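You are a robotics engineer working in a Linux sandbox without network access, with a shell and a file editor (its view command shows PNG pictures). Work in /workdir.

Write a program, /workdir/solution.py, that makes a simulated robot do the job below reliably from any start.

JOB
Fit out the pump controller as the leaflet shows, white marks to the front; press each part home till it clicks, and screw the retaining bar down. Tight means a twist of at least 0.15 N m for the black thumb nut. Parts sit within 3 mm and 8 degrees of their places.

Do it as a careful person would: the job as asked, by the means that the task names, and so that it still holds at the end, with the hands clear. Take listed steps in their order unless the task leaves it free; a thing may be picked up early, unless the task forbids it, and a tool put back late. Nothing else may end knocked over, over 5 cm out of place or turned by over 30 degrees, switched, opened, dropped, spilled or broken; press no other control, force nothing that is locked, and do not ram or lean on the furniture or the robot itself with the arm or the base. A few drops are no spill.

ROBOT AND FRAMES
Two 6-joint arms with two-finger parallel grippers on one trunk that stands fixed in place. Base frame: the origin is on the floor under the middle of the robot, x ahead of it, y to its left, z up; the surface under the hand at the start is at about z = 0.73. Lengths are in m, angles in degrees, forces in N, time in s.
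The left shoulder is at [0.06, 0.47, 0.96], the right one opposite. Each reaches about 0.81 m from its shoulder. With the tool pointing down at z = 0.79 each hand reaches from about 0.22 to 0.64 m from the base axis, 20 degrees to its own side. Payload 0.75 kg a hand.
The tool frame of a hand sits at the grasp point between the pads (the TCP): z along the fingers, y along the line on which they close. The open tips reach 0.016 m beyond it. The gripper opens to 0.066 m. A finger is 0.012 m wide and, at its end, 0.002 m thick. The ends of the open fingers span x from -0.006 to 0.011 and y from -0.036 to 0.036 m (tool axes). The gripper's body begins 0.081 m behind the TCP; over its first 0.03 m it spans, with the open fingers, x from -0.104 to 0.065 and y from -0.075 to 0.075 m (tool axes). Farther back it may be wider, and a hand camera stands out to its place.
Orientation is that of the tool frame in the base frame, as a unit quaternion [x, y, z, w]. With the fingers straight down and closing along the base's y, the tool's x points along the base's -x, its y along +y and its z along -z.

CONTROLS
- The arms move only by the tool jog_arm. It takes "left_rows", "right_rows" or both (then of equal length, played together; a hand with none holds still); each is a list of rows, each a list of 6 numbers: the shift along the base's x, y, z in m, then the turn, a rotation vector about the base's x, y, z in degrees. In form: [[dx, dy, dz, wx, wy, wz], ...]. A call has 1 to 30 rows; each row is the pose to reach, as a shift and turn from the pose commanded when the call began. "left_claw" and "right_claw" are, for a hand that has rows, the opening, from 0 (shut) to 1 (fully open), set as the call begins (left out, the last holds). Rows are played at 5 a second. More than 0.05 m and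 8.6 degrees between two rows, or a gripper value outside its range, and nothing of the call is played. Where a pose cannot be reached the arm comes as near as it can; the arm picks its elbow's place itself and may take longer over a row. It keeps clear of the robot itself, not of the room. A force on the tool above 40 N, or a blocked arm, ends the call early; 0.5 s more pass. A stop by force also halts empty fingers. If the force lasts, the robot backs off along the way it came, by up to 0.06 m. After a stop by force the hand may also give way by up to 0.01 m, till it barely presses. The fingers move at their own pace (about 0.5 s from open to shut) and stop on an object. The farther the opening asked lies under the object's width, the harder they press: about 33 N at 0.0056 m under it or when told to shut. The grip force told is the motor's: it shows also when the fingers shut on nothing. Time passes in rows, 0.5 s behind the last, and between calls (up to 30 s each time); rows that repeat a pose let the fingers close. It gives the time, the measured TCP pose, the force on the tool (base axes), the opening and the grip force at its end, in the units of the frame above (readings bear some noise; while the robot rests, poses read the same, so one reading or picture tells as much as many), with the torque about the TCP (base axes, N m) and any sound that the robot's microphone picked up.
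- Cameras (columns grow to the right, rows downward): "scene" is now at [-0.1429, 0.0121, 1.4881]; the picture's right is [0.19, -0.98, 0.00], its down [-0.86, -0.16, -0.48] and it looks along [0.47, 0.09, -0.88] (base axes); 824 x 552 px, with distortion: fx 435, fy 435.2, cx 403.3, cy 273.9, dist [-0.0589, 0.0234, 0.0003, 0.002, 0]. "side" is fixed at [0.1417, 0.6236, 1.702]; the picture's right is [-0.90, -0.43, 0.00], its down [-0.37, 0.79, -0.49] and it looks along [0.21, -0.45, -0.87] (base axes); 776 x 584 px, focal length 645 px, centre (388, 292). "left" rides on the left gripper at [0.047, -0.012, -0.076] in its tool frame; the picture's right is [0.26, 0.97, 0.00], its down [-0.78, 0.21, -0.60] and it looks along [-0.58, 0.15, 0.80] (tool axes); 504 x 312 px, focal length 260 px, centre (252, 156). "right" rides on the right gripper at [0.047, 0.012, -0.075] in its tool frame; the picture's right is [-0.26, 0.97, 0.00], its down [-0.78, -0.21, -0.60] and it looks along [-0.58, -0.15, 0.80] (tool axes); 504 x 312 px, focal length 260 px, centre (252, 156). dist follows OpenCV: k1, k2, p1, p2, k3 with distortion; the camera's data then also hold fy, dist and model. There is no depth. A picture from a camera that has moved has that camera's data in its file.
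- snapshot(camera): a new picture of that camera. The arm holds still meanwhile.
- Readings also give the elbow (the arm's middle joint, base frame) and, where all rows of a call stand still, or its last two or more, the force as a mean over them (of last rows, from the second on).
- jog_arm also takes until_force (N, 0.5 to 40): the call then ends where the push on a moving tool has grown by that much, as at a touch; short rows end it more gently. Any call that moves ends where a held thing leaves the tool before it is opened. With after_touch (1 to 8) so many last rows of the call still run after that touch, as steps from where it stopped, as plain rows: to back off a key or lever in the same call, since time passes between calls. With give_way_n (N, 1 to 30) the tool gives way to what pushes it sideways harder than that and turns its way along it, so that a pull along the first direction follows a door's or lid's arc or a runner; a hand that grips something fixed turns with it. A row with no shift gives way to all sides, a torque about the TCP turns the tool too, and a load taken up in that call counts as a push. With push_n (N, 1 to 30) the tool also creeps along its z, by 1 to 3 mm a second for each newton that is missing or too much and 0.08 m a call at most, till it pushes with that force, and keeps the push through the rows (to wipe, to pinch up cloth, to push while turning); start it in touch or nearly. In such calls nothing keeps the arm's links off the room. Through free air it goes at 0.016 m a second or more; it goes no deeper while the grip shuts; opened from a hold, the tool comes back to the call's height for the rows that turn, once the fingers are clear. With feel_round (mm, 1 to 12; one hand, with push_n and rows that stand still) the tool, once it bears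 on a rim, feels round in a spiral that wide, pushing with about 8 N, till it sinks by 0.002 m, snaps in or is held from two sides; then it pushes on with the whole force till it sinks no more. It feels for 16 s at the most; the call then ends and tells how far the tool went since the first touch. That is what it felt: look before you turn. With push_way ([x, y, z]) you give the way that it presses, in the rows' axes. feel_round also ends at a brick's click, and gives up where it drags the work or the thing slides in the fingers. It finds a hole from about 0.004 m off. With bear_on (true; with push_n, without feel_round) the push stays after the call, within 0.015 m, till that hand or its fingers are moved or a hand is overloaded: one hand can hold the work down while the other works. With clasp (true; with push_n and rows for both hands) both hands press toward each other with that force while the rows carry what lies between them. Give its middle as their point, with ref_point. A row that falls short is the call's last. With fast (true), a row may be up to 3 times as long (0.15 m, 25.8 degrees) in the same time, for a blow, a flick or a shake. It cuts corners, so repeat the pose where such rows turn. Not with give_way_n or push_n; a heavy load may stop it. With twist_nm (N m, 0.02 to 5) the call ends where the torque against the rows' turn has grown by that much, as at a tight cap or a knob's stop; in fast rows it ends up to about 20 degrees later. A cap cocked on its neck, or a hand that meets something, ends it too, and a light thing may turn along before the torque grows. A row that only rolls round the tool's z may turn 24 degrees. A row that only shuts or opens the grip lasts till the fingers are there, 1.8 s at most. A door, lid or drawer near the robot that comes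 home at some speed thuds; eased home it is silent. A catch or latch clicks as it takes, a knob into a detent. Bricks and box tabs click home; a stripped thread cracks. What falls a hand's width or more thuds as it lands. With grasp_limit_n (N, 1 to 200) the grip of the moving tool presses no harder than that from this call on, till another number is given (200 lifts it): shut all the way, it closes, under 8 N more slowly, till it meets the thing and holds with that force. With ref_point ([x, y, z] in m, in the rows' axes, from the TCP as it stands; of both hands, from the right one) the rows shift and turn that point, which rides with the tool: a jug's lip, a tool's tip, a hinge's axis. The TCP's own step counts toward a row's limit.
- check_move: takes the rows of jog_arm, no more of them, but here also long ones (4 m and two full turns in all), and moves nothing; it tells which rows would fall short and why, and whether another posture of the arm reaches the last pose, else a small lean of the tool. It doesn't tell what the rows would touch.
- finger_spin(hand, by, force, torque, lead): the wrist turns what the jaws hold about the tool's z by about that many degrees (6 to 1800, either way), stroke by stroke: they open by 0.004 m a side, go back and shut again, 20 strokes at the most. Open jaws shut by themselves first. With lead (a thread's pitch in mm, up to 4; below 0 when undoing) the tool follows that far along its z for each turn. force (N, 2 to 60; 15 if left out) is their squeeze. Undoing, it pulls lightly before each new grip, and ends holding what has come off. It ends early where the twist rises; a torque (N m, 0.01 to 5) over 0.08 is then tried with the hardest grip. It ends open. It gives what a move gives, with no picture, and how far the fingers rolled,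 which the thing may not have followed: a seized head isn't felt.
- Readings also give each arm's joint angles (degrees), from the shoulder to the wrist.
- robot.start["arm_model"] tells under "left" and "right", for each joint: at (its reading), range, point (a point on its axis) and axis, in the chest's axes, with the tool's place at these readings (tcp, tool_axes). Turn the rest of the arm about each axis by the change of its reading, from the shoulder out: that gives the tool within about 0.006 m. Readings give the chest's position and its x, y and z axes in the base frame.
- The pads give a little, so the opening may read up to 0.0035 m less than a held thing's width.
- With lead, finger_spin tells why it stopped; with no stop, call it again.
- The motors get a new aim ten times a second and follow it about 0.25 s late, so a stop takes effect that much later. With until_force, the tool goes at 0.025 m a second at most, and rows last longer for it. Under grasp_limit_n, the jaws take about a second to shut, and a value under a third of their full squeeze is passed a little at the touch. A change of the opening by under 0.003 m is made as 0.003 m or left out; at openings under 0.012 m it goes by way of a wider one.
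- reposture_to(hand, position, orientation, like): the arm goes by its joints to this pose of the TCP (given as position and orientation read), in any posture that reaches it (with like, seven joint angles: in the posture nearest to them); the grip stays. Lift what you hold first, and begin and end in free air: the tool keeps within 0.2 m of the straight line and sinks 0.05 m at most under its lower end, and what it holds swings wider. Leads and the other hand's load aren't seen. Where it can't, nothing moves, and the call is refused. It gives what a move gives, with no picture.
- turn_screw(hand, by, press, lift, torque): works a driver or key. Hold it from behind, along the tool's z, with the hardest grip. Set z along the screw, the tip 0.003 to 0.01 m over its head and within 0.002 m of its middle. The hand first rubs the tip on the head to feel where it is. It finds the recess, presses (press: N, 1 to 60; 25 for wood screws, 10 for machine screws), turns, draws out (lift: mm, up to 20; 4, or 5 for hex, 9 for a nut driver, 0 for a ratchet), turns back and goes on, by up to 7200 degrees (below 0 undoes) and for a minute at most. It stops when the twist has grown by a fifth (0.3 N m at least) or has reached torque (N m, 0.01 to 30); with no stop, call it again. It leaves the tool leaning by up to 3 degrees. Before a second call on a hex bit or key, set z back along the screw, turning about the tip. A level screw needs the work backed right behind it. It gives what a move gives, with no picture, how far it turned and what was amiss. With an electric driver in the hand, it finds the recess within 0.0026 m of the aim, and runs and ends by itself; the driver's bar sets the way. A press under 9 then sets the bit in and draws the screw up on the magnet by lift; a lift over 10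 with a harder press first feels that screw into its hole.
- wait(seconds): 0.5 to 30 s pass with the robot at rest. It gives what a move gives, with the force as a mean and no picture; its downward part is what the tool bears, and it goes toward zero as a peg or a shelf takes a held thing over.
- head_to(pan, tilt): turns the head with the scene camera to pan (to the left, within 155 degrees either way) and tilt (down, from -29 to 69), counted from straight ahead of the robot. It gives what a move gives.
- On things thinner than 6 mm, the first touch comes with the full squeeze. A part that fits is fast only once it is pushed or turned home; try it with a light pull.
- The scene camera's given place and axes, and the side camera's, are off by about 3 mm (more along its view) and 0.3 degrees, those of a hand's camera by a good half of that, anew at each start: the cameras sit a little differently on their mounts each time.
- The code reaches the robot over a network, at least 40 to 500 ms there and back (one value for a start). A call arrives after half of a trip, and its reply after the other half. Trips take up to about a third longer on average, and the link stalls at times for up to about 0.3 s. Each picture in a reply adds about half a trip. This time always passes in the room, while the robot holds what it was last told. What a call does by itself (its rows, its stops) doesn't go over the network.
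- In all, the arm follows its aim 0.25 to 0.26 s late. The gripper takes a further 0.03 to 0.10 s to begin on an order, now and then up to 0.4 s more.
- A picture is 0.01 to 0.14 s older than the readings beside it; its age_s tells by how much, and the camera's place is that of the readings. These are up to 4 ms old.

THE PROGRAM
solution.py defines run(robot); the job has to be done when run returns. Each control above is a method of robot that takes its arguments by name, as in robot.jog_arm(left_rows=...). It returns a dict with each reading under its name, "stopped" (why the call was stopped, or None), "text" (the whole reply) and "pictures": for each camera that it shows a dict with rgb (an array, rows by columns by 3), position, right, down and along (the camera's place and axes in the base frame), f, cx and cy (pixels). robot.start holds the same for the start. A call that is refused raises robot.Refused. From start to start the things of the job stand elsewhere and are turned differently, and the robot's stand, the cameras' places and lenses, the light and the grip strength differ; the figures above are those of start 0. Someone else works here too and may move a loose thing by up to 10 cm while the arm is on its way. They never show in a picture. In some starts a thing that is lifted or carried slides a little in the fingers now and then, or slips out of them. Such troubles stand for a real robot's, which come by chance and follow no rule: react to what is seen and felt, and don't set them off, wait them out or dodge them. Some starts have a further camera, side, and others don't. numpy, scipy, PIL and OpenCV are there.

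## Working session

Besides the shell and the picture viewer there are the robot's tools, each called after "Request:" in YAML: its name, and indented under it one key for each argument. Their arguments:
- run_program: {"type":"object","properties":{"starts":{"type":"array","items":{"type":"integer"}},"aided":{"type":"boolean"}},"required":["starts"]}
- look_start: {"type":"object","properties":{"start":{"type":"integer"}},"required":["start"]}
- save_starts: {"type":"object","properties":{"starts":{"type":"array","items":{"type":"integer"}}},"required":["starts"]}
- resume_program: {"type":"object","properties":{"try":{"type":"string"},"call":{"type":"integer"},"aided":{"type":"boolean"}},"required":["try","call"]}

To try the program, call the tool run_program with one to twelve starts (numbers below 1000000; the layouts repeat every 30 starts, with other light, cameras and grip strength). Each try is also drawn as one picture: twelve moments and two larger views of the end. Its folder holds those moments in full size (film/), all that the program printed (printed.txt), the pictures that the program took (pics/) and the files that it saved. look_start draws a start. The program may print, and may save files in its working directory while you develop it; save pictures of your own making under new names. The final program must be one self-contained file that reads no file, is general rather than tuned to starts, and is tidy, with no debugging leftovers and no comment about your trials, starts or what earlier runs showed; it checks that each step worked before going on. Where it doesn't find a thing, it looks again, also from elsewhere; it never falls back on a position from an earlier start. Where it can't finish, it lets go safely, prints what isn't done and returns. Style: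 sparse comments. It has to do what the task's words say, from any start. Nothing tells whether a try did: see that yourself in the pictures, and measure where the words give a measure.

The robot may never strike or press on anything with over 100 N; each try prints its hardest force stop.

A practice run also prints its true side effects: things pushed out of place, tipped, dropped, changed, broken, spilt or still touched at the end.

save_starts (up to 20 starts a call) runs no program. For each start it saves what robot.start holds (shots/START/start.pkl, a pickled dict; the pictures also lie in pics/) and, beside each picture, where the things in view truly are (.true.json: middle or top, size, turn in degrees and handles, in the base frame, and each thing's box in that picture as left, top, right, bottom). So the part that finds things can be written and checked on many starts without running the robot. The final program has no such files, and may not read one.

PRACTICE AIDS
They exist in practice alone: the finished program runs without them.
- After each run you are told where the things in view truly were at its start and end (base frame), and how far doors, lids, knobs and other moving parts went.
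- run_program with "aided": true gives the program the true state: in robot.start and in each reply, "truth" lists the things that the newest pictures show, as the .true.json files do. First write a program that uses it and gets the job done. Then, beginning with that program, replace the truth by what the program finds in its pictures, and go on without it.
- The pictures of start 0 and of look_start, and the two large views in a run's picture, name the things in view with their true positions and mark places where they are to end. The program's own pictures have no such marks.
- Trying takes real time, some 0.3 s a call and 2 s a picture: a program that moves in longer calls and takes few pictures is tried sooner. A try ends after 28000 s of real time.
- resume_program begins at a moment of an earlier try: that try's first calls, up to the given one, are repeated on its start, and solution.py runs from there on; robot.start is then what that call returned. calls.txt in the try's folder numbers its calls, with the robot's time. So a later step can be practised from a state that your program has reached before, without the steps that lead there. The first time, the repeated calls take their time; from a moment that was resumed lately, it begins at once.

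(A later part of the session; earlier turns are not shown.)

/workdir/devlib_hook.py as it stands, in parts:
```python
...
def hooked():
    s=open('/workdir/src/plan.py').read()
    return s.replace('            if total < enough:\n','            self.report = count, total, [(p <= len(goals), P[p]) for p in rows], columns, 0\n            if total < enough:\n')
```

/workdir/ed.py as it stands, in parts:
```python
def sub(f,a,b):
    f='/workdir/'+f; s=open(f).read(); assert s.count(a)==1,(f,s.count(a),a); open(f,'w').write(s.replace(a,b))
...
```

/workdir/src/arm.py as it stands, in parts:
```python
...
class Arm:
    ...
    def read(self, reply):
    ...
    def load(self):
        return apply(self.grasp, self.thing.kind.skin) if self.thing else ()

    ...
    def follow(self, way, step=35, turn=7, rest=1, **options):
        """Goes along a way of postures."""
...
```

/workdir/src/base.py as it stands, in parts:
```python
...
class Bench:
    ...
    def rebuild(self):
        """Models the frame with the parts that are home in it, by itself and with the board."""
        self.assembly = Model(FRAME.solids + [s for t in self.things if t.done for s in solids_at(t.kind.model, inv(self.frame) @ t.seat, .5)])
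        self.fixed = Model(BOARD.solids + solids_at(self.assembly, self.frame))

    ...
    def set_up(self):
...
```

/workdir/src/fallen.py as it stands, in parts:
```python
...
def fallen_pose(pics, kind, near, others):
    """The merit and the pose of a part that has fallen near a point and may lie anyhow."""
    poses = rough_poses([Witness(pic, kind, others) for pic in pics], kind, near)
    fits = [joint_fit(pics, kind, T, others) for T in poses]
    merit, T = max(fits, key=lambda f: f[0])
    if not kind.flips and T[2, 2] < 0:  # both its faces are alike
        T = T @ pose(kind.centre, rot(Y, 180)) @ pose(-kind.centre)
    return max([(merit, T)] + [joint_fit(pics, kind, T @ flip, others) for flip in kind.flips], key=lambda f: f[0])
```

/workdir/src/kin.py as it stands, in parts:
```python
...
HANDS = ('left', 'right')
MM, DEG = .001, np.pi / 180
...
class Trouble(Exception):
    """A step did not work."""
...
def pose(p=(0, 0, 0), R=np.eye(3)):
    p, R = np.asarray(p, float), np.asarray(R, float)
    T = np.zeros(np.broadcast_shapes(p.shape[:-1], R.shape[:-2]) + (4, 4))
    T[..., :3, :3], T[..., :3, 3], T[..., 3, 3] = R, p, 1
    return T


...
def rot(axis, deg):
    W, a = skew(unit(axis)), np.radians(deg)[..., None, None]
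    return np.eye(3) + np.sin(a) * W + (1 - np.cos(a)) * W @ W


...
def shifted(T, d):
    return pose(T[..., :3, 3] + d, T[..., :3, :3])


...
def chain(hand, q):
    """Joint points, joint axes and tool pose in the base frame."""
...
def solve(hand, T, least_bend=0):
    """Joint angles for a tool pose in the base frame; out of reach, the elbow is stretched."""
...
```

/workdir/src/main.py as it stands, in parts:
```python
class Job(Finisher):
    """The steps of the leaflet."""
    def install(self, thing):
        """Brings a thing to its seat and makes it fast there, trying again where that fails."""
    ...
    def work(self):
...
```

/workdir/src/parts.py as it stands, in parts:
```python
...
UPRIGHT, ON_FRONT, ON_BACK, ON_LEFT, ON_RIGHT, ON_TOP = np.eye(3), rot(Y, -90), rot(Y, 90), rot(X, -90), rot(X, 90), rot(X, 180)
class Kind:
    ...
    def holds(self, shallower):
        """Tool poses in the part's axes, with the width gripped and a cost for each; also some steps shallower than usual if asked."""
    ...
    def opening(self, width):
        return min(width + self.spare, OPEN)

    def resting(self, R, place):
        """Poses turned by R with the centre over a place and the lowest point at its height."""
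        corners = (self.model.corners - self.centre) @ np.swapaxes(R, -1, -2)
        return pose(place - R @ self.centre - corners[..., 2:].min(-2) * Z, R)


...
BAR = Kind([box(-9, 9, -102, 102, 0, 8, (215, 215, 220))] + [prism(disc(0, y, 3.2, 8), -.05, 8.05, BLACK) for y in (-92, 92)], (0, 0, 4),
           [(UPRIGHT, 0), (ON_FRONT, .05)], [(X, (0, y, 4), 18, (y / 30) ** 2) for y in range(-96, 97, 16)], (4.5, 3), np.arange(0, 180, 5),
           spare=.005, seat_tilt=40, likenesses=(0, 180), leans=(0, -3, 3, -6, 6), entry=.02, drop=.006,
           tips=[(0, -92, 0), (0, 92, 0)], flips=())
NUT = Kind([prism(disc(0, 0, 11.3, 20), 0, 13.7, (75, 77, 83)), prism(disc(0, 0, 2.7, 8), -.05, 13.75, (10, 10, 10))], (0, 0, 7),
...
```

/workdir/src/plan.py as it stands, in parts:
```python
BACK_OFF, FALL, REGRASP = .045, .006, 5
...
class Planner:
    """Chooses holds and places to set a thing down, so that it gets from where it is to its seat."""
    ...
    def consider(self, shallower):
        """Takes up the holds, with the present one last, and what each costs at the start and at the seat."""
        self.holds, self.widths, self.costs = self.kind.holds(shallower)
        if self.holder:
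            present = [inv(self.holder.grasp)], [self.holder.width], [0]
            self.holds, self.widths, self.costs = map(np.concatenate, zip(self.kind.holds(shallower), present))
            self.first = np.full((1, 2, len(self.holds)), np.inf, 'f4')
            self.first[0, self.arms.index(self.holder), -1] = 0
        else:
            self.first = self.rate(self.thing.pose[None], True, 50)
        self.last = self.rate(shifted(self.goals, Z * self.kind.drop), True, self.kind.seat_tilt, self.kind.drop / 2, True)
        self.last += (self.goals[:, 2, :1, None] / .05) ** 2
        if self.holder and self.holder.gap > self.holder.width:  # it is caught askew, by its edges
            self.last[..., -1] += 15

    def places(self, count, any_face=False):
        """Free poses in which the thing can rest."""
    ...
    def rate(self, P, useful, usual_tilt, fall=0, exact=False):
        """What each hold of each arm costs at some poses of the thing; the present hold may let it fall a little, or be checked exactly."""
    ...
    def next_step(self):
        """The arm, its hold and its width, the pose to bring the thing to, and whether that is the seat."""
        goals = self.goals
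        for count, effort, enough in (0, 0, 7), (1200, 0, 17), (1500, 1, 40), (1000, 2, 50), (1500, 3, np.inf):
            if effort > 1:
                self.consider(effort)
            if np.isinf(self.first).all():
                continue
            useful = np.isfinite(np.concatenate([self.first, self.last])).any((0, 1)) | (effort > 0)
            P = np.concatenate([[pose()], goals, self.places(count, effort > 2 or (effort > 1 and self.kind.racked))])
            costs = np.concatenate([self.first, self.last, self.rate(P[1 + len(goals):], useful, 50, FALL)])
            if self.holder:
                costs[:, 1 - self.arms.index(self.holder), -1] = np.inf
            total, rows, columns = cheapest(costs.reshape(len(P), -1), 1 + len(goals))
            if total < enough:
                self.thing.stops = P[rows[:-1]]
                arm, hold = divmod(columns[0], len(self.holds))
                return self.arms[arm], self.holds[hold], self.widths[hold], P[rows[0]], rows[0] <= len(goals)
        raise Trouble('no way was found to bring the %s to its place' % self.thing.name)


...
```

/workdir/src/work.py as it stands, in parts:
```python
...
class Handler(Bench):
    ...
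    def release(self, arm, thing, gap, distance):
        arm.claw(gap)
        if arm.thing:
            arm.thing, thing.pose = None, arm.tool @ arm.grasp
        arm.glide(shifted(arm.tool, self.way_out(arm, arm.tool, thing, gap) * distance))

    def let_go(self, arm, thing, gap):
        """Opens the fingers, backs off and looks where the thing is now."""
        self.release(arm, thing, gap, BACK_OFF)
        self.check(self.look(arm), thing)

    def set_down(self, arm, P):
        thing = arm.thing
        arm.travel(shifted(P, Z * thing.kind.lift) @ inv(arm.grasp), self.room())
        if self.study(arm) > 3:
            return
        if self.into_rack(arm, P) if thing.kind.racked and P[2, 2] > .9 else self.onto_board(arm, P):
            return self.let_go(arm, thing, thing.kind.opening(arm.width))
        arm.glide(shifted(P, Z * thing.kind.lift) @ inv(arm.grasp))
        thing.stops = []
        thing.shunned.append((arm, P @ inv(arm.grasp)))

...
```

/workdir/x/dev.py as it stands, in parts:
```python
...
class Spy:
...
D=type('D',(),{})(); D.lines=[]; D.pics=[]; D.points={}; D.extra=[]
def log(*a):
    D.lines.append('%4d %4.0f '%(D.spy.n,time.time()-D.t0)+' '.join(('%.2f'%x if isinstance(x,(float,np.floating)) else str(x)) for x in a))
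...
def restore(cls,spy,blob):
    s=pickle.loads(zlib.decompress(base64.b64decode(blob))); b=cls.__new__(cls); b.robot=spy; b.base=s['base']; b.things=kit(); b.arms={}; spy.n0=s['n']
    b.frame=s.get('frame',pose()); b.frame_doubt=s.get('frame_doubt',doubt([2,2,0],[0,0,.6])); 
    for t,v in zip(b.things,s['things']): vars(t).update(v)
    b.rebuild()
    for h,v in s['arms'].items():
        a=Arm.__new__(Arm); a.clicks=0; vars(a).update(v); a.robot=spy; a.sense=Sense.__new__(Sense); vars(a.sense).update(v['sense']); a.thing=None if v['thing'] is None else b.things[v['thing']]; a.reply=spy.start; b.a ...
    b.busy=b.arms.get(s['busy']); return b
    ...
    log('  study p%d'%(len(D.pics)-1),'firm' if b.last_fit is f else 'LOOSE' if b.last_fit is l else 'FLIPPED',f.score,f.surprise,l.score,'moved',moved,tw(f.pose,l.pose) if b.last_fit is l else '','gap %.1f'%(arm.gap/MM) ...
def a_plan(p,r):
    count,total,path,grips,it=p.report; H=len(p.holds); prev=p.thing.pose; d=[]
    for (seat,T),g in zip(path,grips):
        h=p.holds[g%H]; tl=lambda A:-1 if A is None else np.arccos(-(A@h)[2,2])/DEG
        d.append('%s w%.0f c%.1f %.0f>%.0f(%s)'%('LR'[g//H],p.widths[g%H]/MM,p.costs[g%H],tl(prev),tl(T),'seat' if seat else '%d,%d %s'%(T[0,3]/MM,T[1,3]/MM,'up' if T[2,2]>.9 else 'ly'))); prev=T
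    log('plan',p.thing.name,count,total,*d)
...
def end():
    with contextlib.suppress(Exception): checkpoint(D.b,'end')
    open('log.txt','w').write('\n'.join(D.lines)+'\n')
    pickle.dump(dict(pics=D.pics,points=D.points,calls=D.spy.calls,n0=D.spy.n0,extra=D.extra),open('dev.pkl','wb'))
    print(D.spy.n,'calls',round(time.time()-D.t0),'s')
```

```bash
cd /workdir && cat src/arm.py && sed -n 1,140p src/find.py
```

```text
def finger_model(gap):
    blade = [(x, y, 15.15) for x in (-1.07, 8.74) for y in (-.19, 1.54)] + [(25, 4.1, -42), (20.7, 25, -42), (-25.9, 6.54, -55), (-25.9, 20, -55)]
    root = [(x, y, z) for x, z in disc(24.6, -46.8, 5, 8) for y in (6.1, 25.3)] + [(x, y, -78) for x in (17.5, -10) for y in (4.5, 22.5)]
    return Model([Solid([(x, side * (gap / MM / 2 + y), z) for x, y, z in corners], BLACK, weight)
                  for side in (-1, 1) for corners, weight in ((blade, 1), (root, 0))])


class FingerOutline(Outline):
    """The fingers are darker than whatever lies behind them."""

    def __init__(self, pic, things):
        super().__init__(pic, things)
        self.step[:] = np.where(np.isfinite(trace(things, pic.rays(self.px + self.across))[0]), -80, 80)[:, None]
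        self.weights = self.weights * ~self.crease


OPEN = .066
FINGER = Model(finger_model(0).solids[2:]).skin(7)
FINGER = np.vstack([FINGER[FINGER[:, 2] < .008], np.c_[tuple(grid([-2, 2, 6, 10], [0, 2.5], [9, 13, 16]))] * MM])
PALM_BOXES = [box(-22, 22, -75, 75, -105, -81, BLACK), box(-104, -22, -23, 23, -132, -94, BLACK), box(22, 65, -22, 22, -100, -72, BLACK)]
PALM = Model(PALM_BOXES).skin(16)
EDGES = [np.vstack([model.corners, model.points]) for model in (Model(finger_model(0).solids[2:3], 9), Model(PALM_BOXES, 30))]


def hand_points(gap, finger=FINGER, palm=PALM):
    finger = finger + Y * gap / 2
    return np.vstack([finger, finger * [1, -1, 1], palm])


class Room:
    """Things to keep clear of, as (model, pose) pairs."""

    def __init__(self, things):
        self.things = things

    def clearance(self, points, within=.02):
        """The least distance of each set of points from the things."""
        least = np.full(points.shape[:-2], within)
        low, high = points.reshape(-1, 3).min(0) - within, points.reshape(-1, 3).max(0) + within
        for model, T in self.things:
            corners = apply(T, model.corners)
            if np.all(corners.min(0) < high) and np.all(corners.max(0) > low):
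                least = np.minimum(least, model.distance(apply(inv(T), points), within).min(-1))
        return least

    def reliefs(self):
        """Heights in cells of 1 mm, with every thing widened by 1, 5 and 40 mm."""
        top = np.full((1200, 1600), -.01, 'f4')
        for c in sorted((apply(T, s.corners * MM) for model, T in self.things for s in model.solids), key=lambda c: c[:, 2].max()):
            cv2.fillConvexPoly(top, cv2.convexHull(np.rint(c[:, 1::-1] / MM + [800, 600]).astype('i4')), float(c[:, 2].max()))
        return [cv2.dilate(top, np.ones((2 * k + 1,) * 2)) for k in (1, 4, 40)]

    def headroom(self, points, *reliefs):
        """How far each set of points stays above some of the reliefs."""
        i, j = (np.clip(points[..., k] * 1000 + (middle + .5), 0, 2 * middle - 1).astype('i4') for k, middle in enumerate((600, 800)))
        return [(points[..., 2] - self.reliefs[k].take(i * 1600 + j)).min(-1) for k in reliefs]


class Sense:
    """Learns where an arm truly is, on the board, from pictures taken with its camera."""
    OFFSET = (np.array([2, 2, 2, 3.5, 3, 3.5]) * DEG) ** 2
    LOCAL = (np.array([.1, .15, .15, .25, .25, .25]) * DEG) ** 2
    PLAY = (np.array([.03, .04, .04, .08, .08, .08]) * DEG) ** 2
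    STAND, MOUNT = doubt(4, [.1, .1, .3]), doubt(.4, .2)

    def __init__(self, hand, base, mount):
        self.hand, self.told_base, self.told_mount = hand, base, mount
        self.base, self.mount = base, mount
        self.seen, self.pulls, self.stand_error, self.mount_error = [], np.zeros((0, 6)), np.zeros(6), np.zeros(6)

    def likeness(self, q):
        """The covariance of each joint's error at q with that at the postures seen."""
        known = np.reshape([s[0] for s in self.seen], (-1, 6))
        apart = norm((q[..., None, :] - known) / (np.array([25, 20, 25, 40, 30, 70]) * DEG))[..., None]
        return self.OFFSET + self.LOCAL * (1 + 1.7 * apart) * np.exp(-1.7 * apart)

    def error(self, q):
        return (self.likeness(q) * self.pulls).sum(-2) if len(self.pulls) else np.zeros(q.shape)

    def tool(self, q):
        return self.base @ chain(self.hand, q + self.error(q))[2]

    def joints(self, T):
        true = solve(self.hand, inv(self.base) @ T, 12)
        return true - self.error(true - self.pulls.sum(0) * self.OFFSET)

    def rates(self, q):
        points, axes, T = chain(self.hand, q + self.error(q))
        return adjoint(self.base) @ np.vstack([np.cross(points, axes).T, axes.T]), adjoint(self.base @ T @ self.mount)

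    def kinship(self, S, A, likeness):
        return (np.einsum('aj,nj,nbj->anb', S, likeness, self.S) + np.einsum('aj,nbj->anb', A @ self.MOUNT, self.A) + self.STAND[:, None]).reshape(6, -1)

    def spread(self, q):
        """The covariance of the camera's pose, as a twist in the board's axes."""
        S, A = self.rates(q)
        spread = S * (self.OFFSET + self.LOCAL + self.PLAY) @ S.T + A @ self.MOUNT @ A.T + self.STAND
        if self.seen:
            k = self.kinship(S, A, self.likeness(q))
            spread = spread - k @ np.linalg.solve(self.gram, k.T)
        return (spread + spread.T) / 2

    def learn(self, q, camera, noise):
        self.pulls = np.vstack([self.pulls, np.zeros(6)])
        self.seen.append((q, camera, noise))
        if len(self.seen) > 70:
            oldest = int(np.argmin([min(norm(a[0] - b[0]) for b in self.seen[i + 1:]) for i, a in enumerate(self.seen[:-1])]))
            self.pulls[-1] = self.pulls[oldest]
            self.pulls = np.delete(self.pulls, oldest, 0)
            del self.seen[oldest]
        for _ in range(3 if len(self.seen) < 5 else 1):
            self.S, self.A = map(np.array, zip(*(self.rates(s[0]) for s in self.seen)))
            self.gram, misses = np.vstack([self.kinship(S, A, self.likeness(s[0])) for S, A, s in zip(self.S, self.A, self.seen)]), []
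            for i, ((at, place, noise), S, A) in enumerate(zip(self.seen, self.S, self.A)):
                self.gram[6 * i:6 * i + 6, 6 * i:6 * i + 6] += noise + S * self.PLAY @ S.T
                misses.append(unscrew(place @ inv(self.tool(at) @ self.mount)) + S @ self.error(at) + A @ self.mount_error + self.stand_error)
            pulls = np.linalg.solve(self.gram, np.ravel(misses)).reshape(-1, 6)
            self.pulls = np.einsum('naj,na->nj', self.S, pulls)
            self.stand_error, self.mount_error = self.STAND @ pulls.sum(0), self.MOUNT @ np.einsum('naj,na->j', self.A, pulls)
            self.base, self.mount = screw(self.stand_error) @ self.told_base, self.told_mount @ screw(self.mount_error)


class Arm:
    """Moves one arm to true poses on the board, making up for the sag and the friction of its joints."""
    SAG, FRICTION, DRAG = np.array([[0, 2.29, 1.73, 7.9, 4.8, 0], [.07, .04, .39, .1, .15, .13], [0, 1.55, 0, 2.8, 0, 0]]) * DEG
    STIFFNESS = np.array([1.8, 4.8, 5, .7, 2, .15]) / DEG
    LAG_DOUBT = np.array([[.03, .12, .15, .08, .1, .05], [.04, .12, .1, .05, .06, .05]]).T[..., None] ** 2 * np.eye(2)

    def __init__(self, robot, hand):
        self.robot, self.hand = robot, hand
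        self.clicks = 0
        self.read(robot.start)
        self.lag, self.lag_spread = np.zeros((6, 2)), self.LAG_DOUBT.copy()
        self.aim = self.aim_for(self.q, 0)
        self.thing, self.hold, self.grasp, self.width = None, None, None, 0
        pic = Picture(robot.start['pictures'][hand])
        self.told_mount = inv(chain(hand, self.q)[2]) @ pic.told
        fit = Fit(pic, [(finger_model(self.gap), inv(self.told_mount))], doubt(1.5, .1), spans=(12, 8, 5, 3, 2), edges_of=FingerOutline)
        self.sense = Sense(hand, pose(), inv(fit.pose))

    def read(self, reply):
        self.reply, told = reply, {key[len(self.hand) + 1:]: value for key, value in reply.items() if key.startswith(self.hand)}
        self.gap, self.force, self.torque = told['finger_gap'], np.array(told['force']), np.array(told['ft_torque'])
        self.clicks += any(line.startswith('heard') and ('snap' in line or 'click' in line) for line in reply.get('text', '').splitlines())
        q = np.delete(told['joint angles'], 2) * DEG * SIGN[self.hand]
        T, read = chain(self.hand, q)[2], pose(told['position'], Rotation.from_quat(told['orientation']).as_matrix())
        weights = 1 / np.r_[[.1 * MM] * 3, [.07 * DEG] * 3, [.04 * DEG] * 6]
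        miss = np.r_[(read - T)[:3, 3], turn_between(T, read), np.zeros(6)]
        self.q = q + np.linalg.lstsq(np.vstack([jacobian(self.hand, q), np.eye(6)]) * weights[:, None], miss * weights, rcond=None)[0]

    @property
    def tool(self):
        return self.sense.tool(self.q)

    @property
    def load(self):
        return apply(self.grasp, self.thing.kind.skin) if self.thing else ()

    def slack(self, T):
        """How far (degrees) the joints stay inside their ranges at these poses."""
        true = solve(self.hand, inv(self.sense.base) @ T)
        q = true - self.sense.pulls.sum(0) * self.sense.OFFSET
        return np.minimum(np.minimum(q - LOWEST, HIGHEST - q).min(-1), true[..., 2] - LOWEST[2]) / DEG

    def clearance(self, T, room, gap=None, load=(), within=.02):
        """The least distance of hand, forearm and load from the room at these tool poses."""
        points = np.vstack([hand_points(self.gap if gap is None else gap), np.reshape(load, (-1, 3))])
        joints = apply(self.sense.base, chain(self.hand, solve(self.hand, inv(self.sense.base) @ T))[0])
        forearm = joints[..., 3:4, :] + np.linspace(0, 1, 7)[:, None] * (joints[..., 2:3, :] - joints[..., 3:4, :])
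        links = np.concatenate([apply(T, np.outer([-.13, -.165], Z)), forearm], -2)
        return np.minimum(room.clearance(apply(T, points), within), room.clearance(links, within + .042) - .042)

    def play(self, aims, claw=None, **options):
        """Sends joint aims as rows; tells why the arm stopped, if it did."""
        if claw is not None:
            options[self.hand + '_claw'] = float(np.clip(claw / OPEN, 0, 1))
        way = np.array([self.aim] + list(aims))
        shift, angle = gap_between(chain(self.hand, way[:-1])[2], chain(self.hand, way[1:])[2])
        aims = np.vstack([np.linspace(a, b, int(parts) + 2)[1:] for a, b, parts in zip(way, way[1:], np.maximum(shift / 46, angle / 8.1))])
        for first in range(0, len(aims), 30):
            some = aims[first:first + 30]
            A, T = chain(self.hand, self.aim)[2], chain(self.hand, some)[2]
            rows = np.c_[(T - A)[:, :3, 3], turn_between(A, T) / DEG].round(6).tolist()
            self.read(self.robot.jog_arm(**{self.hand + '_rows': rows}, **options))
            self.aim = self.q.copy() if self.reply['stopped'] else some[-1]
            self.mind_load()
            if self.reply['stopped']:
                return self.reply['stopped']
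            if 'out of reach' in self.reply['text']:
                with contextlib.suppress(self.robot.Refused):
                    self.reposture(self.aim_for(self.q, 0))
                return 'out of reach'

    def spaced(self, way, step, turn):
        """Postures along a way of postures, no farther apart than step (mm) and turn (degrees)."""
        share = np.linspace(0, len(way) - 1, 30 * len(way))
        fine = np.stack([np.interp(share, np.arange(len(way)), joint) for joint in np.transpose(way)], -1)
        T = chain(self.hand, fine)[2]
        shift, angle = gap_between(T[:-1], T[1:])
        length = np.r_[0, np.cumsum(np.maximum(np.maximum(shift / step, angle / turn), np.abs(np.diff(fine, axis=0)).max(1) / DEG / turn / 1.3))]
        return np.stack([np.interp(np.linspace(0, length[-1], int(length[-1]) + 2), length, joint) for joint in fine.T], -1)

    def aim_for(self, q, sides):
        """The aim that brings each joint to q when it comes there upward (1) or downward (-1)."""
        points, axes, T = chain(self.hand, q)
        lever = np.cross(axes, .3 * T[:3, 3] + .7 * points[3] - points)[:, 2]
        return q + self.SAG * lever + self.lag[:, 0] + sides * (self.FRICTION + self.DRAG * np.abs(lever) + self.lag[:, 1])

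    def learn_lag(self, sides, gone, noise):
        self.lag_spread += (self.LAG_DOUBT - self.lag_spread) * min(.03 + gone, .6)
        miss = self.aim - self.aim_for(self.q, sides)
        if np.abs(miss).max() < .8 * DEG:
            h = np.c_[np.ones(6), sides] * np.abs(sides)[:, None]
            gain = np.einsum('jab,jb->ja', self.lag_spread, h)
            gain /= (gain * h).sum(1, keepdims=True) + noise ** 2
            limit = 3 * DEG * np.sqrt(self.LAG_DOUBT.sum(-1))
            self.lag = np.clip(self.lag + gain * miss[:, None], -limit, limit)
            self.lag_spread -= np.einsum('ja,jb,jbc->jac', gain, h, self.lag_spread)

    def follow(self, way, step=35, turn=7, rest=1, **options):
        """Goes along a way of postures."""
        way = self.spaced([self.q] + list(way), step, turn)
        aims, gone = [], np.zeros(6)
        for change, q in zip(np.diff(way, axis=0), way[1:]):
            gone = np.where(change * gone > 0, gone, 0) + change
            aims.append(self.aim_for(q, np.sign(gone) * (np.abs(gone) > .04 * DEG)))
        stopped = self.play(aims + aims[-1:] * rest, **options)
        if not stopped:
            self.learn_lag(np.sign(gone) * (np.abs(gone) > .3 * DEG), norm(way[-1] - way[0]), .2)
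        return stopped

    def reposture(self, aim):
        """Goes to a joint aim in free air, more exactly than by rows."""
        T = chain(self.hand, aim)[2]
        self.read(self.robot.reposture_to(hand=self.hand, position=T[:3, 3].tolist(), orientation=Rotation.from_matrix(T[:3, :3]).as_quat().tolist(),
                                          like=np.insert(aim * SIGN[self.hand] / DEG, 2, 0).tolist()))
        self.aim = aim
        self.mind_load()

    def mind_load(self):
        thing = self.thing
        if thing and (self.gap < self.width - 7 * MM or 'left the tool' in (self.reply['stopped'] or '')):
            self.thing, thing.last_seen = None, apply(self.tool @ self.grasp, thing.kind.centre) * [1, 1, 0]
            raise Lost()

    def settle(self, T, within=1., tries=4, points=np.zeros((1, 3))):
        """Corrects the pose in free air until some points of the tool are off by less than `within` mm; height counts less."""
        for left in range(tries, -1, -1):
            off = norm((apply(self.tool, points) - apply(T, points)) * [1, 1, .4]).max() / MM
            if not left or (off < within and gap_between(self.tool, T)[1] < .25 + .3 * within):
                return off
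            goal = self.sense.joints(T)
            sides = np.sign(goal - self.q) * (np.abs(goal - self.q) > .025 * DEG)
            try:
                self.reposture(self.aim_for(goal, sides))
                self.learn_lag(sides, 0, .06)
            except self.robot.Refused:
                self.follow([goal], step=8, turn=3)

    def glide(self, T, step=8, turn=4, **options):
        """Moves the tool in a straight line."""
        shift, angle = gap_between(self.tool, T)
        return self.follow(self.sense.joints(between(self.tool, T, np.linspace(0, 1, int(shift / 10 + angle / 5) + 2)[1:])), step, turn, **options)

    def lower(self, T, height):
        """Goes down slowly to a height over a pose; tells whether nothing was in the way."""
        return not self.glide(shifted(T, Z * height), step=2.5) and (self.tool - T)[2, 3] < max(height, 0) + .0045

    def bear(self, T, force, point):
        """Makes for a pose and presses straight down there with a point of the tool."""
        wanted = np.r_[Z, np.cross(self.tool[:3, :3] @ point, Z)] * force
        strain = jacobian(self.hand, self.q).T @ (np.r_[self.force, self.torque] - wanted) / self.STIFFNESS
        aim = self.aim + self.sense.joints(T) - self.q + strain
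        return self.play(list(self.spaced([self.aim, aim], 5, 2)[1:]) + [aim] * 2)

    def feel(self, reach, force):
        """Feels round for an opening under the held thing."""
        self.play([self.aim] * 3, push_n=force, push_way=[0, 0, -1], feel_round=reach)
        self.take_aim()

    def take_aim(self):
        """Reckons the aim from the strain on the joints, after the robot has moved it by itself."""
        self.aim = self.aim_for(self.q, 0) - jacobian(self.hand, self.q).T @ np.r_[self.force, self.torque] / self.STIFFNESS

    def route(self, T, room, gap):
        """A way of postures to T that keeps clear of the room."""
        ends = np.array([self.q, self.sense.joints(T)])
        poses = self.sense.tool(ends)
        room_at_ends = self.clearance(poses, room, gap, self.load)

        def passable(way, margin):
            at = self.sense.tool(self.spaced(way, 12, 4))
            gone = np.array([gap_between(at, end)[0] for end in poses]) * MM
            needed = np.minimum((room_at_ends[:, None] - 1.5 * MM + 10 * margin * gone).min(0), margin)
            return np.all(self.clearance(at, room, gap, self.load) >= needed) and self.slack(at).min() > min(self.slack(poses).min(), 0) - 3

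        def raised(q, height):
            T = shifted(self.sense.tool(q), Z * height)
            return self.sense.joints(T) if self.slack(T) > 0 else q - np.array([0, 2.5, -1, 0, 1.5, 0]) * height

        ways = [[ends[0], raised(ends[0], a), raised(ends[1], b), ends[1]] for a, b in sorted(zip(*grid(*[[0, .03, .07, .12, .18]] * 2)), key=sum)]
        for _ in range(100):
            lifted = [self.sense.joints(shifted(T, rng.uniform(0, .1) * Z - rng.uniform(0, .05) * T[:3, 2])) for T in poses]
            via = np.clip(raised(ends.mean(0), .1) + rng.normal(size=6) * np.array([15, 15, 15, 20, 20, 30]) * DEG, LOWEST, HIGHEST)
            ways.append([ends[0], lifted[0], via, lifted[1], ends[1]])
        for margin, way in itertools.product((.015, .006), ways if room_at_ends[1] > 0 else []):
            if passable(way, margin):
                return way[1:]
        raise Trouble('no free way for the %s arm' % self.hand)

    def travel(self, T, room, gap=None):
        if self.follow(self.route(T, room, gap), claw=gap):
            raise Trouble('the %s arm was stopped on its way' % self.hand)

    def claw(self, gap, **options):
        self.play([self.aim], claw=gap, **options)

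    def snap(self):
        """A picture with the camera's pose on the board, as far as it is known; the fingers are masked."""
        pic = Picture(self.robot.snapshot(camera=self.hand)['pictures'][self.hand])
        self.q = solve(self.hand, pic.told @ inv(self.told_mount))
        pic.hidden = pic.cover(finger_model(self.gap), inv(self.sense.mount), 4)
        pic.place, pic.spread = self.tool @ self.sense.mount, self.sense.spread(self.q)
        return pic


TABLE_Z, TABLE_EDGE = .73, -.23


def find_frame(pic):
    """The frame's pose in the base frame and how well it fits, from a picture of the scene camera."""
    x, y = np.meshgrid(np.arange(.1, .9, .004), np.arange(-.7, .7, .004), indexing='ij')
    px = pic.pixels(apply(inv(pic.told), np.stack([x, y, x * 0 + TABLE_Z + .034], -1)))
    r, g, b = np.moveaxis(pic.sample(px, pic.rgb).astype('f4'), -1, 0)
    green = ((g > 1.25 * r + 4) & (g > 1.12 * b + 4) & pic.shows(px)).astype('f4')
    u, v = np.meshgrid(*[np.arange(-.2, .201, .004)] * 2, indexing='ij')
    guesses = []
    for yaw in range(-45, 46, 5):
        out = (np.abs(np.stack([u, v], -1) @ rot(Z, yaw)[:2, :2]) - [.075, .165]).max(-1)
        match = cv2.filter2D(green, -1, (1. * (out < .02) - 2 * (out < .02) * (out > 0)).astype('f4'), borderType=cv2.BORDER_CONSTANT)
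        guesses.append((match.max(), yaw, x.flat[match.argmax()], y.flat[match.argmax()]))
    fits = [best_fit(pic, [(FIXED, inv(pic.told) @ pose([x, y, TABLE_Z + .01], rot(Z, yaw)))], doubt([15, 15, 5], [.3, .3, 3]))
            for _, yaw, x, y in sorted(guesses)[-2:]]
    fit = max(fits, key=lambda f: f.score)
    T = pic.told @ fit.pose
    return pose(T[:3, 3], rot(Z, np.arctan2(T[1, 0], T[0, 0]) / DEG)), fit.score


def seen_from(camera, things):
    return [(model, inv(camera) @ T) for model, T in things]


class Map:
    """A placed picture seen from above, to find where it shows more than the known things."""
    CELL = 2 * MM

    def __init__(self, pic):
        x, y = np.meshgrid(np.arange(-.24, .21, self.CELL), np.arange(-.56, .56, self.CELL), indexing='ij')
        self.pic, self.points = pic, np.stack([x, y, x * 0 + .012], -1)
        q = apply(inv(pic.place), self.points)
        self.px = pic.pixels(q)
        shown = pic.shows(self.px) & (q[..., 2] > .02)
        due = np.zeros(q.shape, 'f4')
        due[shown] = np.nan_to_num(np.vstack([trace([(pic.fixed, inv(pic.place))], rays)[1] for rays in np.array_split(unit(q[shown]), 8)]))
        tone = np.log(pic.sample(self.px, cv2.GaussianBlur(pic.rgb.astype('f4'), (0, 0), .7)) + 20) - pic.cast
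        self.strange = shown * np.clip(norm(tone - np.log(due + 20)) / .5 - 1, 0, .3)
        for colour in BLUE, TABLE, GREEN:
            ground = cv2.erode(np.all(due == colour, -1).astype('u1'), np.ones((3, 3))) > 0
            if ground.any():
                off = tone - np.median(tone[ground], 0)
                around = np.where(ground[..., None], off, rng.normal(size=tone.shape) * .3)
                off -= (cv2.medianBlur(np.clip(around * 128 + 128, 0, 255).astype('u1'), 61) - 128.) / 128
                light = off.mean(-1)
                self.strange[ground] = np.clip(np.hypot(norm(off - light[..., None]) / .11, light / .28) - .6, 0, 1)[ground]
        self.strange[(np.abs(y - .064) < .11) & (np.abs(x - .03) < .11)] *= .3
        r, g, b = np.moveaxis(tone, -1, 0)
        green, amber, dark, pale = (np.clip(value + .5, 0, 1) for value in (
            (g - np.maximum(r, b) - .18) / .15, (r - b - .6) / .25, (4.7 - tone.max(-1)) / .2, (.27 - np.abs(r - b - .03)) / .15))
        plain = pale * (1 - green)
        self.looks = {'green': (green, 9, .5), 'amber': (amber, 11, .3), 'grey': (plain * (1 - dark), 9, 1.2),
                      'steel': ((1 - green) * (1 - amber) * (1 - .3 * dark), 26, .2), 'black': (dark * plain, 8, 1.2),
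                      'card': (1 - plain * (1 - dark), 38, .3), 'bar': (plain * (1 - dark), 60, 0)}

    def blobs(self, look, others, last_seen):
        """The likeliest places of a part with this look."""
        share, radius, apart = self.looks[look]
        share = share * self.strange
        for other in others:
            share = share * (self.pic.sample(self.px, self.pic.cover(other.kind.model, inv(self.pic.place) @ other.pose, 2).astype('u1')) == 0)
        inner, outer = (cv2.GaussianBlur(share.astype('f4'), (0, 0), k * radius * MM / self.CELL) for k in (.55, 1.4))
        match = (inner - apart * outer) * np.clip(1.2 - (np.abs(self.points[..., :2] - [-.03, 0]) - [.165, .44]).max(-1) / .1, .3, 1)
        tops = np.flatnonzero((match > .06) & (match == cv2.dilate(match, np.ones((radius + 1,) * 2))))
        if last_seen is not None:
            match *= 1 + (norm(self.points - last_seen) < .12)
        return self.points.reshape(-1, 3)[tops[np.argsort(-match.flat[tops])]]


def colour_cast(pic, things):
    """How much brighter each colour of the picture is than that of the model, as a logarithm."""
    px = np.c_[tuple(grid(*[np.linspace(4, n - 5, 40) for n in pic.size]))]
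    px = px[pic.shows(px)]
    due = trace(seen_from(pic.place, things), pic.rays(px))[1]
    ground = np.all(due == BLUE, 1) | np.all(due == GREEN, 1)
    return np.median(np.log((pic.sample(px, pic.rgb)[ground] + 20.) / (due[ground] + 20)), 0) if ground.sum() > 25 else np.zeros(3)


def at_centre(kind, T, shift, turn):
    """A covariance in a part's own axes from deviations along and about the board's axes at its centre."""
    return carried(inv(T) @ pose(apply(T, kind.centre)), doubt(shift, turn))


def grounded(pic, kind, T):
    """The pose moved along the line of sight until the part touches the fixed things."""
    poses = shifted(T, np.outer(np.arange(-15, 15, .25) * MM, unit(apply(T, kind.centre) - pic.place[:3, 3])))
    touching = pic.fixed.distance(apply(poses, kind.skin), MM).min(1) < -.1 * MM
    return poses[touching.argmax() if touching.any() else -1]


def suits(tone, colour):
    """How far tones (logarithms) suit a colour, whatever the shading."""
    off = tone - np.log(colour + 20)
    light = off.mean(-1)
    glare = np.all(colour == CARD_GREEN, -1) * np.clip(light, 0, .6)  # a card is much brighter where the light falls on it
    return np.exp(-.5 * (norm(off - light[..., None]) / .25) ** 2 - .5 * ((light - glare + .15) / .5) ** 4)


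def surface(pic, things):
    """The rays, the tones and the due colours of some pixels that show the first thing."""
    px = np.argwhere(pic.cover(*things[0], 0) & ~pic.hidden)[:, ::-1]
    px = px[::len(px) // 900 + 1]
    _, due, _, thing = trace(things, pic.rays(px))
    return pic.rays(px[thing == 0]), np.log(pic.sample(px[thing == 0], pic.rgb) + 20.) - pic.cast, due[thing == 0]


def colour_match(pic, things):
    """How far the visible surfaces of the first thing have their colours."""
    _, tones, due = surface(pic, things)
    if len(due) < 20:
        return 0
    _, which, counts = np.unique(due, axis=0, return_inverse=True, return_counts=True)
    return np.average(suits(tones, due), weights=counts[which.ravel()] ** -.6)


def stands_out(pic, things):
    """Tells whether the first thing suits the picture's colours clearly better than what lies behind it."""
    rays, tones, due = surface(pic, things)
    return len(due) > 20 and np.mean(suits(tones, due) - suits(tones, np.nan_to_num(trace(things[1:], rays)[1], nan=200))) > .25


def seen_through(pic, things):
    """How well those edges of the fixed things show that the first thing would hide."""
    edges = Outline(pic, things[1:], most=2500)
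    weights = edges.weights * (trace(things, pic.rays(edges.px))[3] == 0)
    return weights.any() and pull(*edges.peaks(pic, 2), 0 * weights, .8)[1] @ weights / (weights.sum() + 10)


def part_fit(pic, kind, T, others, spread, spans=None, odd=0):
    """The fit of a part near a pose on the board, with a merit from its edges and its colours."""
    things = seen_from(pic.place, [(kind.model, T)] + others)
    fit = Fit(pic, things, spread, spans=spans) if spans else best_fit(pic, things, spread)
    fit.on_board, fit.colour = pic.place @ fit.pose, colour_match(pic, [(kind.model, fit.pose)] + things[1:])
    sunk = -pic.fixed.distance(apply(fit.on_board, kind.skin), MM).min() / MM
    fit.merit = fit.score + .5 * fit.colour - .003 * fit.surprise - odd - .04 * np.clip(sunk - 1, 0, 8)
    return fit
```

```bash
cd /workdir && export OMP_NUM_THREADS=1 && sed -n 140,230p src/find.py && python - <<'E'
from ed import sub
sub('src/parts.py', """           [(UPRIGHT, 0), (ON_FRONT, .05)], [(X, (0, y, 4), 18, (y / 30) ** 2) for y in range(-96, 97, 16)], (4.5, 3), np.arange(0, 180, 5),
           spare=.005,""", """           [(UPRIGHT, 0), (ON_FRONT, .05)],
           [(axis, (0, y, 4), width, (y / 30) ** 2) for axis, width in ((X, 18), (Z, 8)) for y in sorted(range(-96, 97, 16), key=abs)],
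           (4.5, 3), np.arange(0, 180, 5), spare=.005,""")
sub('src/plan.py', """        raise Trouble('no way was found to bring the %s to its place' % self.thing.name)
""", """        if self.kind is BAR:
            costs, P = self.topplings()
            if np.isfinite(costs).any():
                place, arm, hold = np.unravel_index(costs.argmin(), costs.shape)
                return self.arms[arm], self.holds[hold], self.widths[hold], P[place], False
        raise Trouble('no way was found to bring the %s to its place' % self.thing.name)

    def topplings(self):
        \"\"\"The costs and the poses for letting the bar down slanted, best on its rests, so that it falls off its edge.\"\"\"
        flat = self.places(100)
        P = self.kind.resting(flat[:, None, :3, :3] @ rot(Y, np.array([40, -40, 140, -140])), flat[:, None, :3, 3]).reshape(-1, 4, 4)
        on_board = np.repeat(flat[:, 2, 3] < .005, 4)
        return self.first + self.rate(P, True, 50, FALL) + 6 * on_board[:, None, None], P
""")
sub('src/work.py', """            return self.let_go(arm, thing, thing.kind.opening(arm.width))
""", """            thing.rough |= thing.kind is BAR
            return self.let_go(arm, thing, thing.kind.opening(arm.width))
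""")
E
cat > x/late.py <<'E'
def run(robot):
    b=None
    try:
        D.spy=Spy(robot); D.t0=time.time(); D.spy.n0=444
        D.spy.start=dict(robot.start); D.spy.start['pictures']={h:robot.snapshot(camera=h)['pictures'][h] for h in HANDS}
        b=D.b=Job(D.spy)
        for t in b.things[:10]: t.pose,t.placed,t.done=t.seat,True,True
        b.rebuild()
        a=b.arms['left']; a.follow([solve('left',shifted(chain('left',a.q)[2],Z*.12))])
        global read_rack; read_rack=lambda *k:None
        b.set_up(); log('set up',b.base[:3,3],[t.name for t in b.things if t.pose is None])
        b.install(b.things[10])
    except Trouble as e: log('FAILED',e)
    except Exception: log('CRASH',traceback.format_exc()[-700:].replace('\n','|'))
    end()
E
python - <<'E'
s=open('/workdir/x/dev.py').read()
s=s.replace("def a_plan(p,r):\n","def a_plan(p,r):\n    if not hasattr(p,'report'): return log('TOPPLE',r[0].hand,r[2]/MM,r[3][:3,3],r[3][2,:3],'tool',(r[3]@r[1])[:3,2])\n")
open('/workdir/x/dev.py','w').write(s)
E
python build.py x/dev.py && cat > t39.py <<'E'
from t5 import *
import time,glob
for run in sorted(glob.glob('runs/059_start*')):
    R=load(run[5:]); s=[pickle.loads(v[1]) for v in R['points'].values() if v[0]=='done orange card']
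    if not s: continue
    b=restore(s[0]); th=b.things[10]; th.pose=th.stands[0]
    P=Planner(b,th); tot=(P.first+P.last).min((1,2)); 
    print(run[-3:],np.round(-b.base[:2,3],2),'yaw0 %.1f yaw180 %.1f'%(tot[:5].min(),tot[5:].min()),end=' | ')
    th.pose=BAR.resting(rot(Z,8)@ON_FRONT,th.stands[0][:3,3]); t=time.time()
    try:
        arm,hold,w,Q,seat=Planner(b,th).next_step(); print(arm.hand,w,hold[:3,3].round(3),Q[:3,3].round(3),Q[2,:3].round(2),(th.pose@hold)[:3,2].round(2),(Q@hold)[:3,2].round(2),seat,'%.1f s'%(time.time()-t))
    except Trouble as e: print(e)
E
python t39.py; python build.py x/dev.py x/late.py
```

```text
    return fit


def rest_fit(pic, kind, T, others):
    """The fit of a part near a pose: standing in the rack, lying as flat as that, or leaning on something."""
    def fit_near(T, spread, *options):
        return part_fit(pic, kind, T, others, spread + carried(inv(T), pic.spread), *options)

    if kind.racked and T[2, 2] > .9:
        return fit_near(T, doubt([2, .6, .5], [2, .5, .8]))
    flat = fit_near(T, at_centre(kind, T, [3, 3, .3], [.5, .5, 10]), (7, 4, 2.5, 2))
    T = grounded(pic, kind, fit_near(T, at_centre(kind, T, 3, [7, 7, 10]), (7, 4, 2.5)).on_board)
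    return max(flat, fit_near(T, at_centre(kind, T, [2, 2, .3], 4), (3, 2), .04), key=lambda f: f.merit)


def refit(pic, kind, T, others):
    """The best fit of a part within a few mm, level, of a pose."""
    return part_fit(pic, kind, T, others, at_centre(kind, T, [2.8, 2.8, .5], [1, 1, 3]) + carried(inv(T), pic.spread))


def flipped_fits(pic, kind, T, others):
    """The fits of a part that lies as T does, but the other way round."""
    lowest = apply(T, kind.model.corners)[:, 2].min()
    return [refit(pic, kind, shifted(T @ flip, Z * (lowest - apply(T @ flip, kind.model.corners)[:, 2].min())), others) for flip in kind.flips]


def right_way(votes, fits):
    """Of a fit and its flipped ones, the one that this and earlier pictures speak for, with the votes counted from it."""
    votes = votes + [fit.merit for fit in fits]
    best = votes.argmax()
    return fits[best], np.maximum(votes - votes[best], -.6)[np.arange(len(fits)) ^ best]


def locate(pic, kind, point, others):
    """The best fit of a part that is seen about at a point, in any of its resting poses."""
    camera = inv(pic.place)
    place = np.r_[point[:2], max(.5 - GROUND.cast(np.r_[point[:2], .5], -Z[None])[0][0], -.01)]
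    blur = float(np.clip(np.round(.0018 * pic.f[0] / norm(apply(camera, place))), 2, 4))
    shifts = np.c_[tuple(grid(*[np.arange(-7, 8) * np.clip(kind.radius / 15, .002, .004)] * 2, [0]))]
    guesses = []
    for R, odd in kind.faces:
        poses = kind.resting(rot(Z, kind.yaws) @ R, place)
        sight = pic.place[:3, 3] - place
        for T in shifted(poses, sight * [1, 1, 0] * (apply(poses[0], kind.centre)[2] - point[2]) / sight[2]):
            edges = Outline(pic, seen_from(pic.place, [(kind.model, T), (GROUND, pose())]), most=60)
            if len(edges.px) > 20:
                px = pic.pixels(apply(camera @ T, edges.points)[:, None] + shifts @ camera[:3, :3].T)
                step = edges.across[:, None] * blur
                r = edges.response(pic.sample(px + step, pic.blurred(blur)) - pic.sample(px - step, pic.blurred(blur)))
                score = edges.weights @ np.where(pic.shows(px), r / (r + 25), .15) / edges.weights.sum()
                guesses.append((score.max() - odd / 2, odd, shifted(T, shifts[score.argmax()])))
    fits = [(rest_fit(pic, kind, T, others), odd) for _, odd, T in sorted(guesses, key=lambda g: -g[0])[:10]]
    return max(fits, key=lambda f: f[0].merit - f[1], default=[None])[0]


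def read_rack(pic, cards):
    """Gives each card the place in the rack, and the way round, whose colours suit it best."""
    stands = cards[0].stands
    suits = np.array([[max(colour_match(pic, seen_from(pic.place, [(card.kind.model, T @ pose(R=rot(X, lean))), (FIXED, pose())]
                                                       + [(card.kind.model, S) for S in stands[::2] if gap_between(S, T)[0] > 1]))
                           for lean in (-1.5, 1.5)) for T in stands] for card in cards]).reshape(len(cards), -1, 2)
    for card, slot in zip(*linear_sum_assignment(-suits.max(2))):
        cards[card].pose = stands[2 * slot + suits[card, slot].argmax()]
2303 lines
120 [0.39 0.1 ] yaw0 4.3 yaw180 4.2 | left 0.008 [0.011 0.003 0.004] [-0.102  0.31   0.018] [0.64 0.   0.77] [-0.01  0.09 -1.  ] [-0.76  0.09 -0.64] False 17.2 s
121 [ 0.49 -0.  ] yaw0 9.3 yaw180 9.1 | left 0.008 [ 0.01  -0.006  0.004] [-0.102  0.31   0.024] [ 0.64  0.   -0.77] [-0.02  0.17 -0.98] [ 0.75  0.17 -0.63] False 21.8 s
122 [0.39 0.1 ] yaw0 4.2 yaw180 4.1 | left 0.008 [0.011 0.003 0.004] [-0.102  0.31   0.018] [0.64 0.   0.77] [-0.01  0.09 -1.  ] [-0.76  0.09 -0.64] False 17.3 s
124 [0.4 0.1] yaw0 4.2 yaw180 4.1 | left 0.008 [0.011 0.003 0.004] [-0.102  0.31   0.018] [0.64 0.   0.77] [-0.01  0.09 -1.  ] [-0.76  0.09 -0.64] False 18.4 s
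125 [0.39 0.1 ] yaw0 4.1 yaw180 4.0 | left 0.008 [0.011 0.003 0.004] [-0.102  0.31   0.018] [0.64 0.   0.77] [-0.01  0.09 -1.  ] [-0.76  0.09 -0.64] False 18.2 s
126 [0.59 0.  ] yaw0 13.6 yaw180 17.3 | left 0.008 [0.011 0.004 0.004] [-0.102  0.31   0.024] [ 0.64  0.   -0.77] [-0.  0. -1.] [ 0.77  0.   -0.64] False 18.0 s
127 [0.39 0.1 ] yaw0 4.1 yaw180 4.0 | left 0.008 [0.011 0.003 0.004] [-0.102  0.31   0.018] [0.64 0.   0.77] [-0.01  0.09 -1.  ] [-0.76  0.09 -0.64] False 24.3 s
128 [0.39 0.15] yaw0 4.1 yaw180 4.1 | left 0.008 [0.011 0.003 0.004] [-0.102  0.31   0.018] [0.64 0.   0.77] [-0.01  0.09 -1.  ] [-0.76  0.09 -0.64] False 19.8 s
129 [0.39 0.  ] yaw0 4.2 yaw180 4.0 | left 0.008 [ 0.011 -0.004  0.004] [-0.102  0.31   0.018] [0.64 0.   0.77] [-0.  0. -1.] [-0.77  0.   -0.64] False 15.2 s
130 [ 0.44 -0.  ] yaw0 4.3 yaw180 4.2 | left 0.008 [0.011 0.004 0.004] [-0.102  0.31   0.018] [0.64 0.   0.77] [-0.  0. -1.] [-0.77  0.   -0.64] False 19.0 s
131 [0.49 0.  ] yaw0 7.1 yaw180 7.1 | left 0.008 [ 0.01  -0.006  0.004] [-0.102  0.31   0.024] [ 0.64  0.   -0.77] [-0.02  0.17 -0.98] [ 0.75  0.17 -0.63] False 23.7 s
2320 lines
```

```bash
cd /workdir && export OMP_NUM_THREADS=1 && python - <<'E'
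from ed import sub
sub('src/parts.py', """    def resting(self, R, place):
""", """    def righted(self, T):
        \"\"\"The same pose, told with the top upward where both faces of the part are alike.\"\"\"
        return T if self.flips or T[2, 2] >= 0 else T @ pose(self.centre, rot(Y, 180)) @ pose(-self.centre)

    def resting(self, R, place):
""")
sub('src/fallen.py', """    if not kind.flips and T[2, 2] < 0:  # both its faces are alike
        T = T @ pose(kind.centre, rot(Y, 180)) @ pose(-kind.centre)
    return max([(merit, T)] +""", """    return max([(merit, kind.righted(T))] +""")
sub('src/work.py', "arm.thing, thing.pose = None, arm.tool @ arm.grasp", "arm.thing, thing.pose = None, thing.kind.righted(arm.tool @ arm.grasp)")
sub('src/plan.py', "        self.last += (self.goals[:, 2, :1, None] / .05) ** 2\n", "        self.last += (self.goals[:, 2, :1, None] / .05) ** 2 + (self.goals[:, 0, :1, None] < 0)\n")
E
python build.py x/dev.py x/late.py; python -c "import solution"
```

```text
2322 lines
```

Request:
resume_program:
  try: "runs/065_start134"
  call: 444

```text
start 134: the program ran to its end; ended at 1074 s after 57 calls; force stops 1, the hardest at 68 N; side effects: none; picture: runs/066_start134/film.png
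truly, at the start (base frame, m): retaining bar middle [0.287, 0.51, 0.756], turned -90.0 degrees; red plug-in card middle [0.417, 0.464, 0.793], turned -90.0 degrees; yellow plug-in card middle [0.417, 0.599, 0.793], turned -90.0 degrees; blue plug-in card middle [0.417, 0.511, 0.793], turned 90.0 degrees; black plug-in card middle [0.417, 0.419, 0.793], turned -90.0 degrees; orange plug-in card middle [0.417, 0.554, 0.793], turned -90.0 degrees; supply module middle [0.521, -0.164, 0.76], turned 19.0 degrees; amber relay middle [0.243, 0.06, 0.75], turned 96.0 degrees; amber relay middle [0.42, -0.076, 0.75], turned 25.0 degrees; green terminal plug middle [0.271, 0.001, 0.748], turned 29.0 degrees; grey terminal plug middle [0.298, -0.091, 0.748], turned 40.0 degrees; black thumb nut middle [0.354, -0.06, 0.747], turned 69.0 degrees; black thumb nut middle [0.436, -0.003, 0.747], turned -154.0 degrees; controller frame middle [0.392, 0.2, 0.807], turned -90.0 degrees; controller kit board middle [0.362, 0.2, 0.745], turned -90.0 degrees
truly, at the end (base frame, m): retaining bar middle [0.43, 0.263, 0.859], turned -90.0 degrees; red plug-in card middle [0.392, 0.328, 0.819], turned -90.0 degrees; yellow plug-in card middle [0.391, 0.296, 0.819], turned -90.0 degrees; blue plug-in card middle [0.392, 0.264, 0.819], turned -90.0 degrees; black plug-in card middle [0.392, 0.232, 0.819], turned -90.0 degrees; orange plug-in card middle [0.392, 0.2, 0.819], turned -90.0 degrees; supply module middle [0.42, 0.12, 0.798], turned -90.0 degrees; amber relay middle [0.392, 0.058, 0.788], turned -90.0 degrees; amber relay middle [0.444, 0.058, 0.788], turned -90.0 degrees; green terminal plug middle [0.337, 0.125, 0.78], turned -90.0 degrees; grey terminal plug middle [0.337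, 0.065, 0.779], turned -90.0 degrees; black thumb nut middle [0.354, -0.06, 0.747], turned 69.0 degrees; black thumb nut middle [0.436, -0.003, 0.747], turned -154.0 degrees; controller frame middle [0.392, 0.2, 0.807], turned -90.0 degrees; controller kit board middle [0.362, 0.2, 0.745], turned -90.0 degrees; controller leaflet middle [0.707, 0.428, 0.863], turned -90.0 degrees
499 calls 219 s
```

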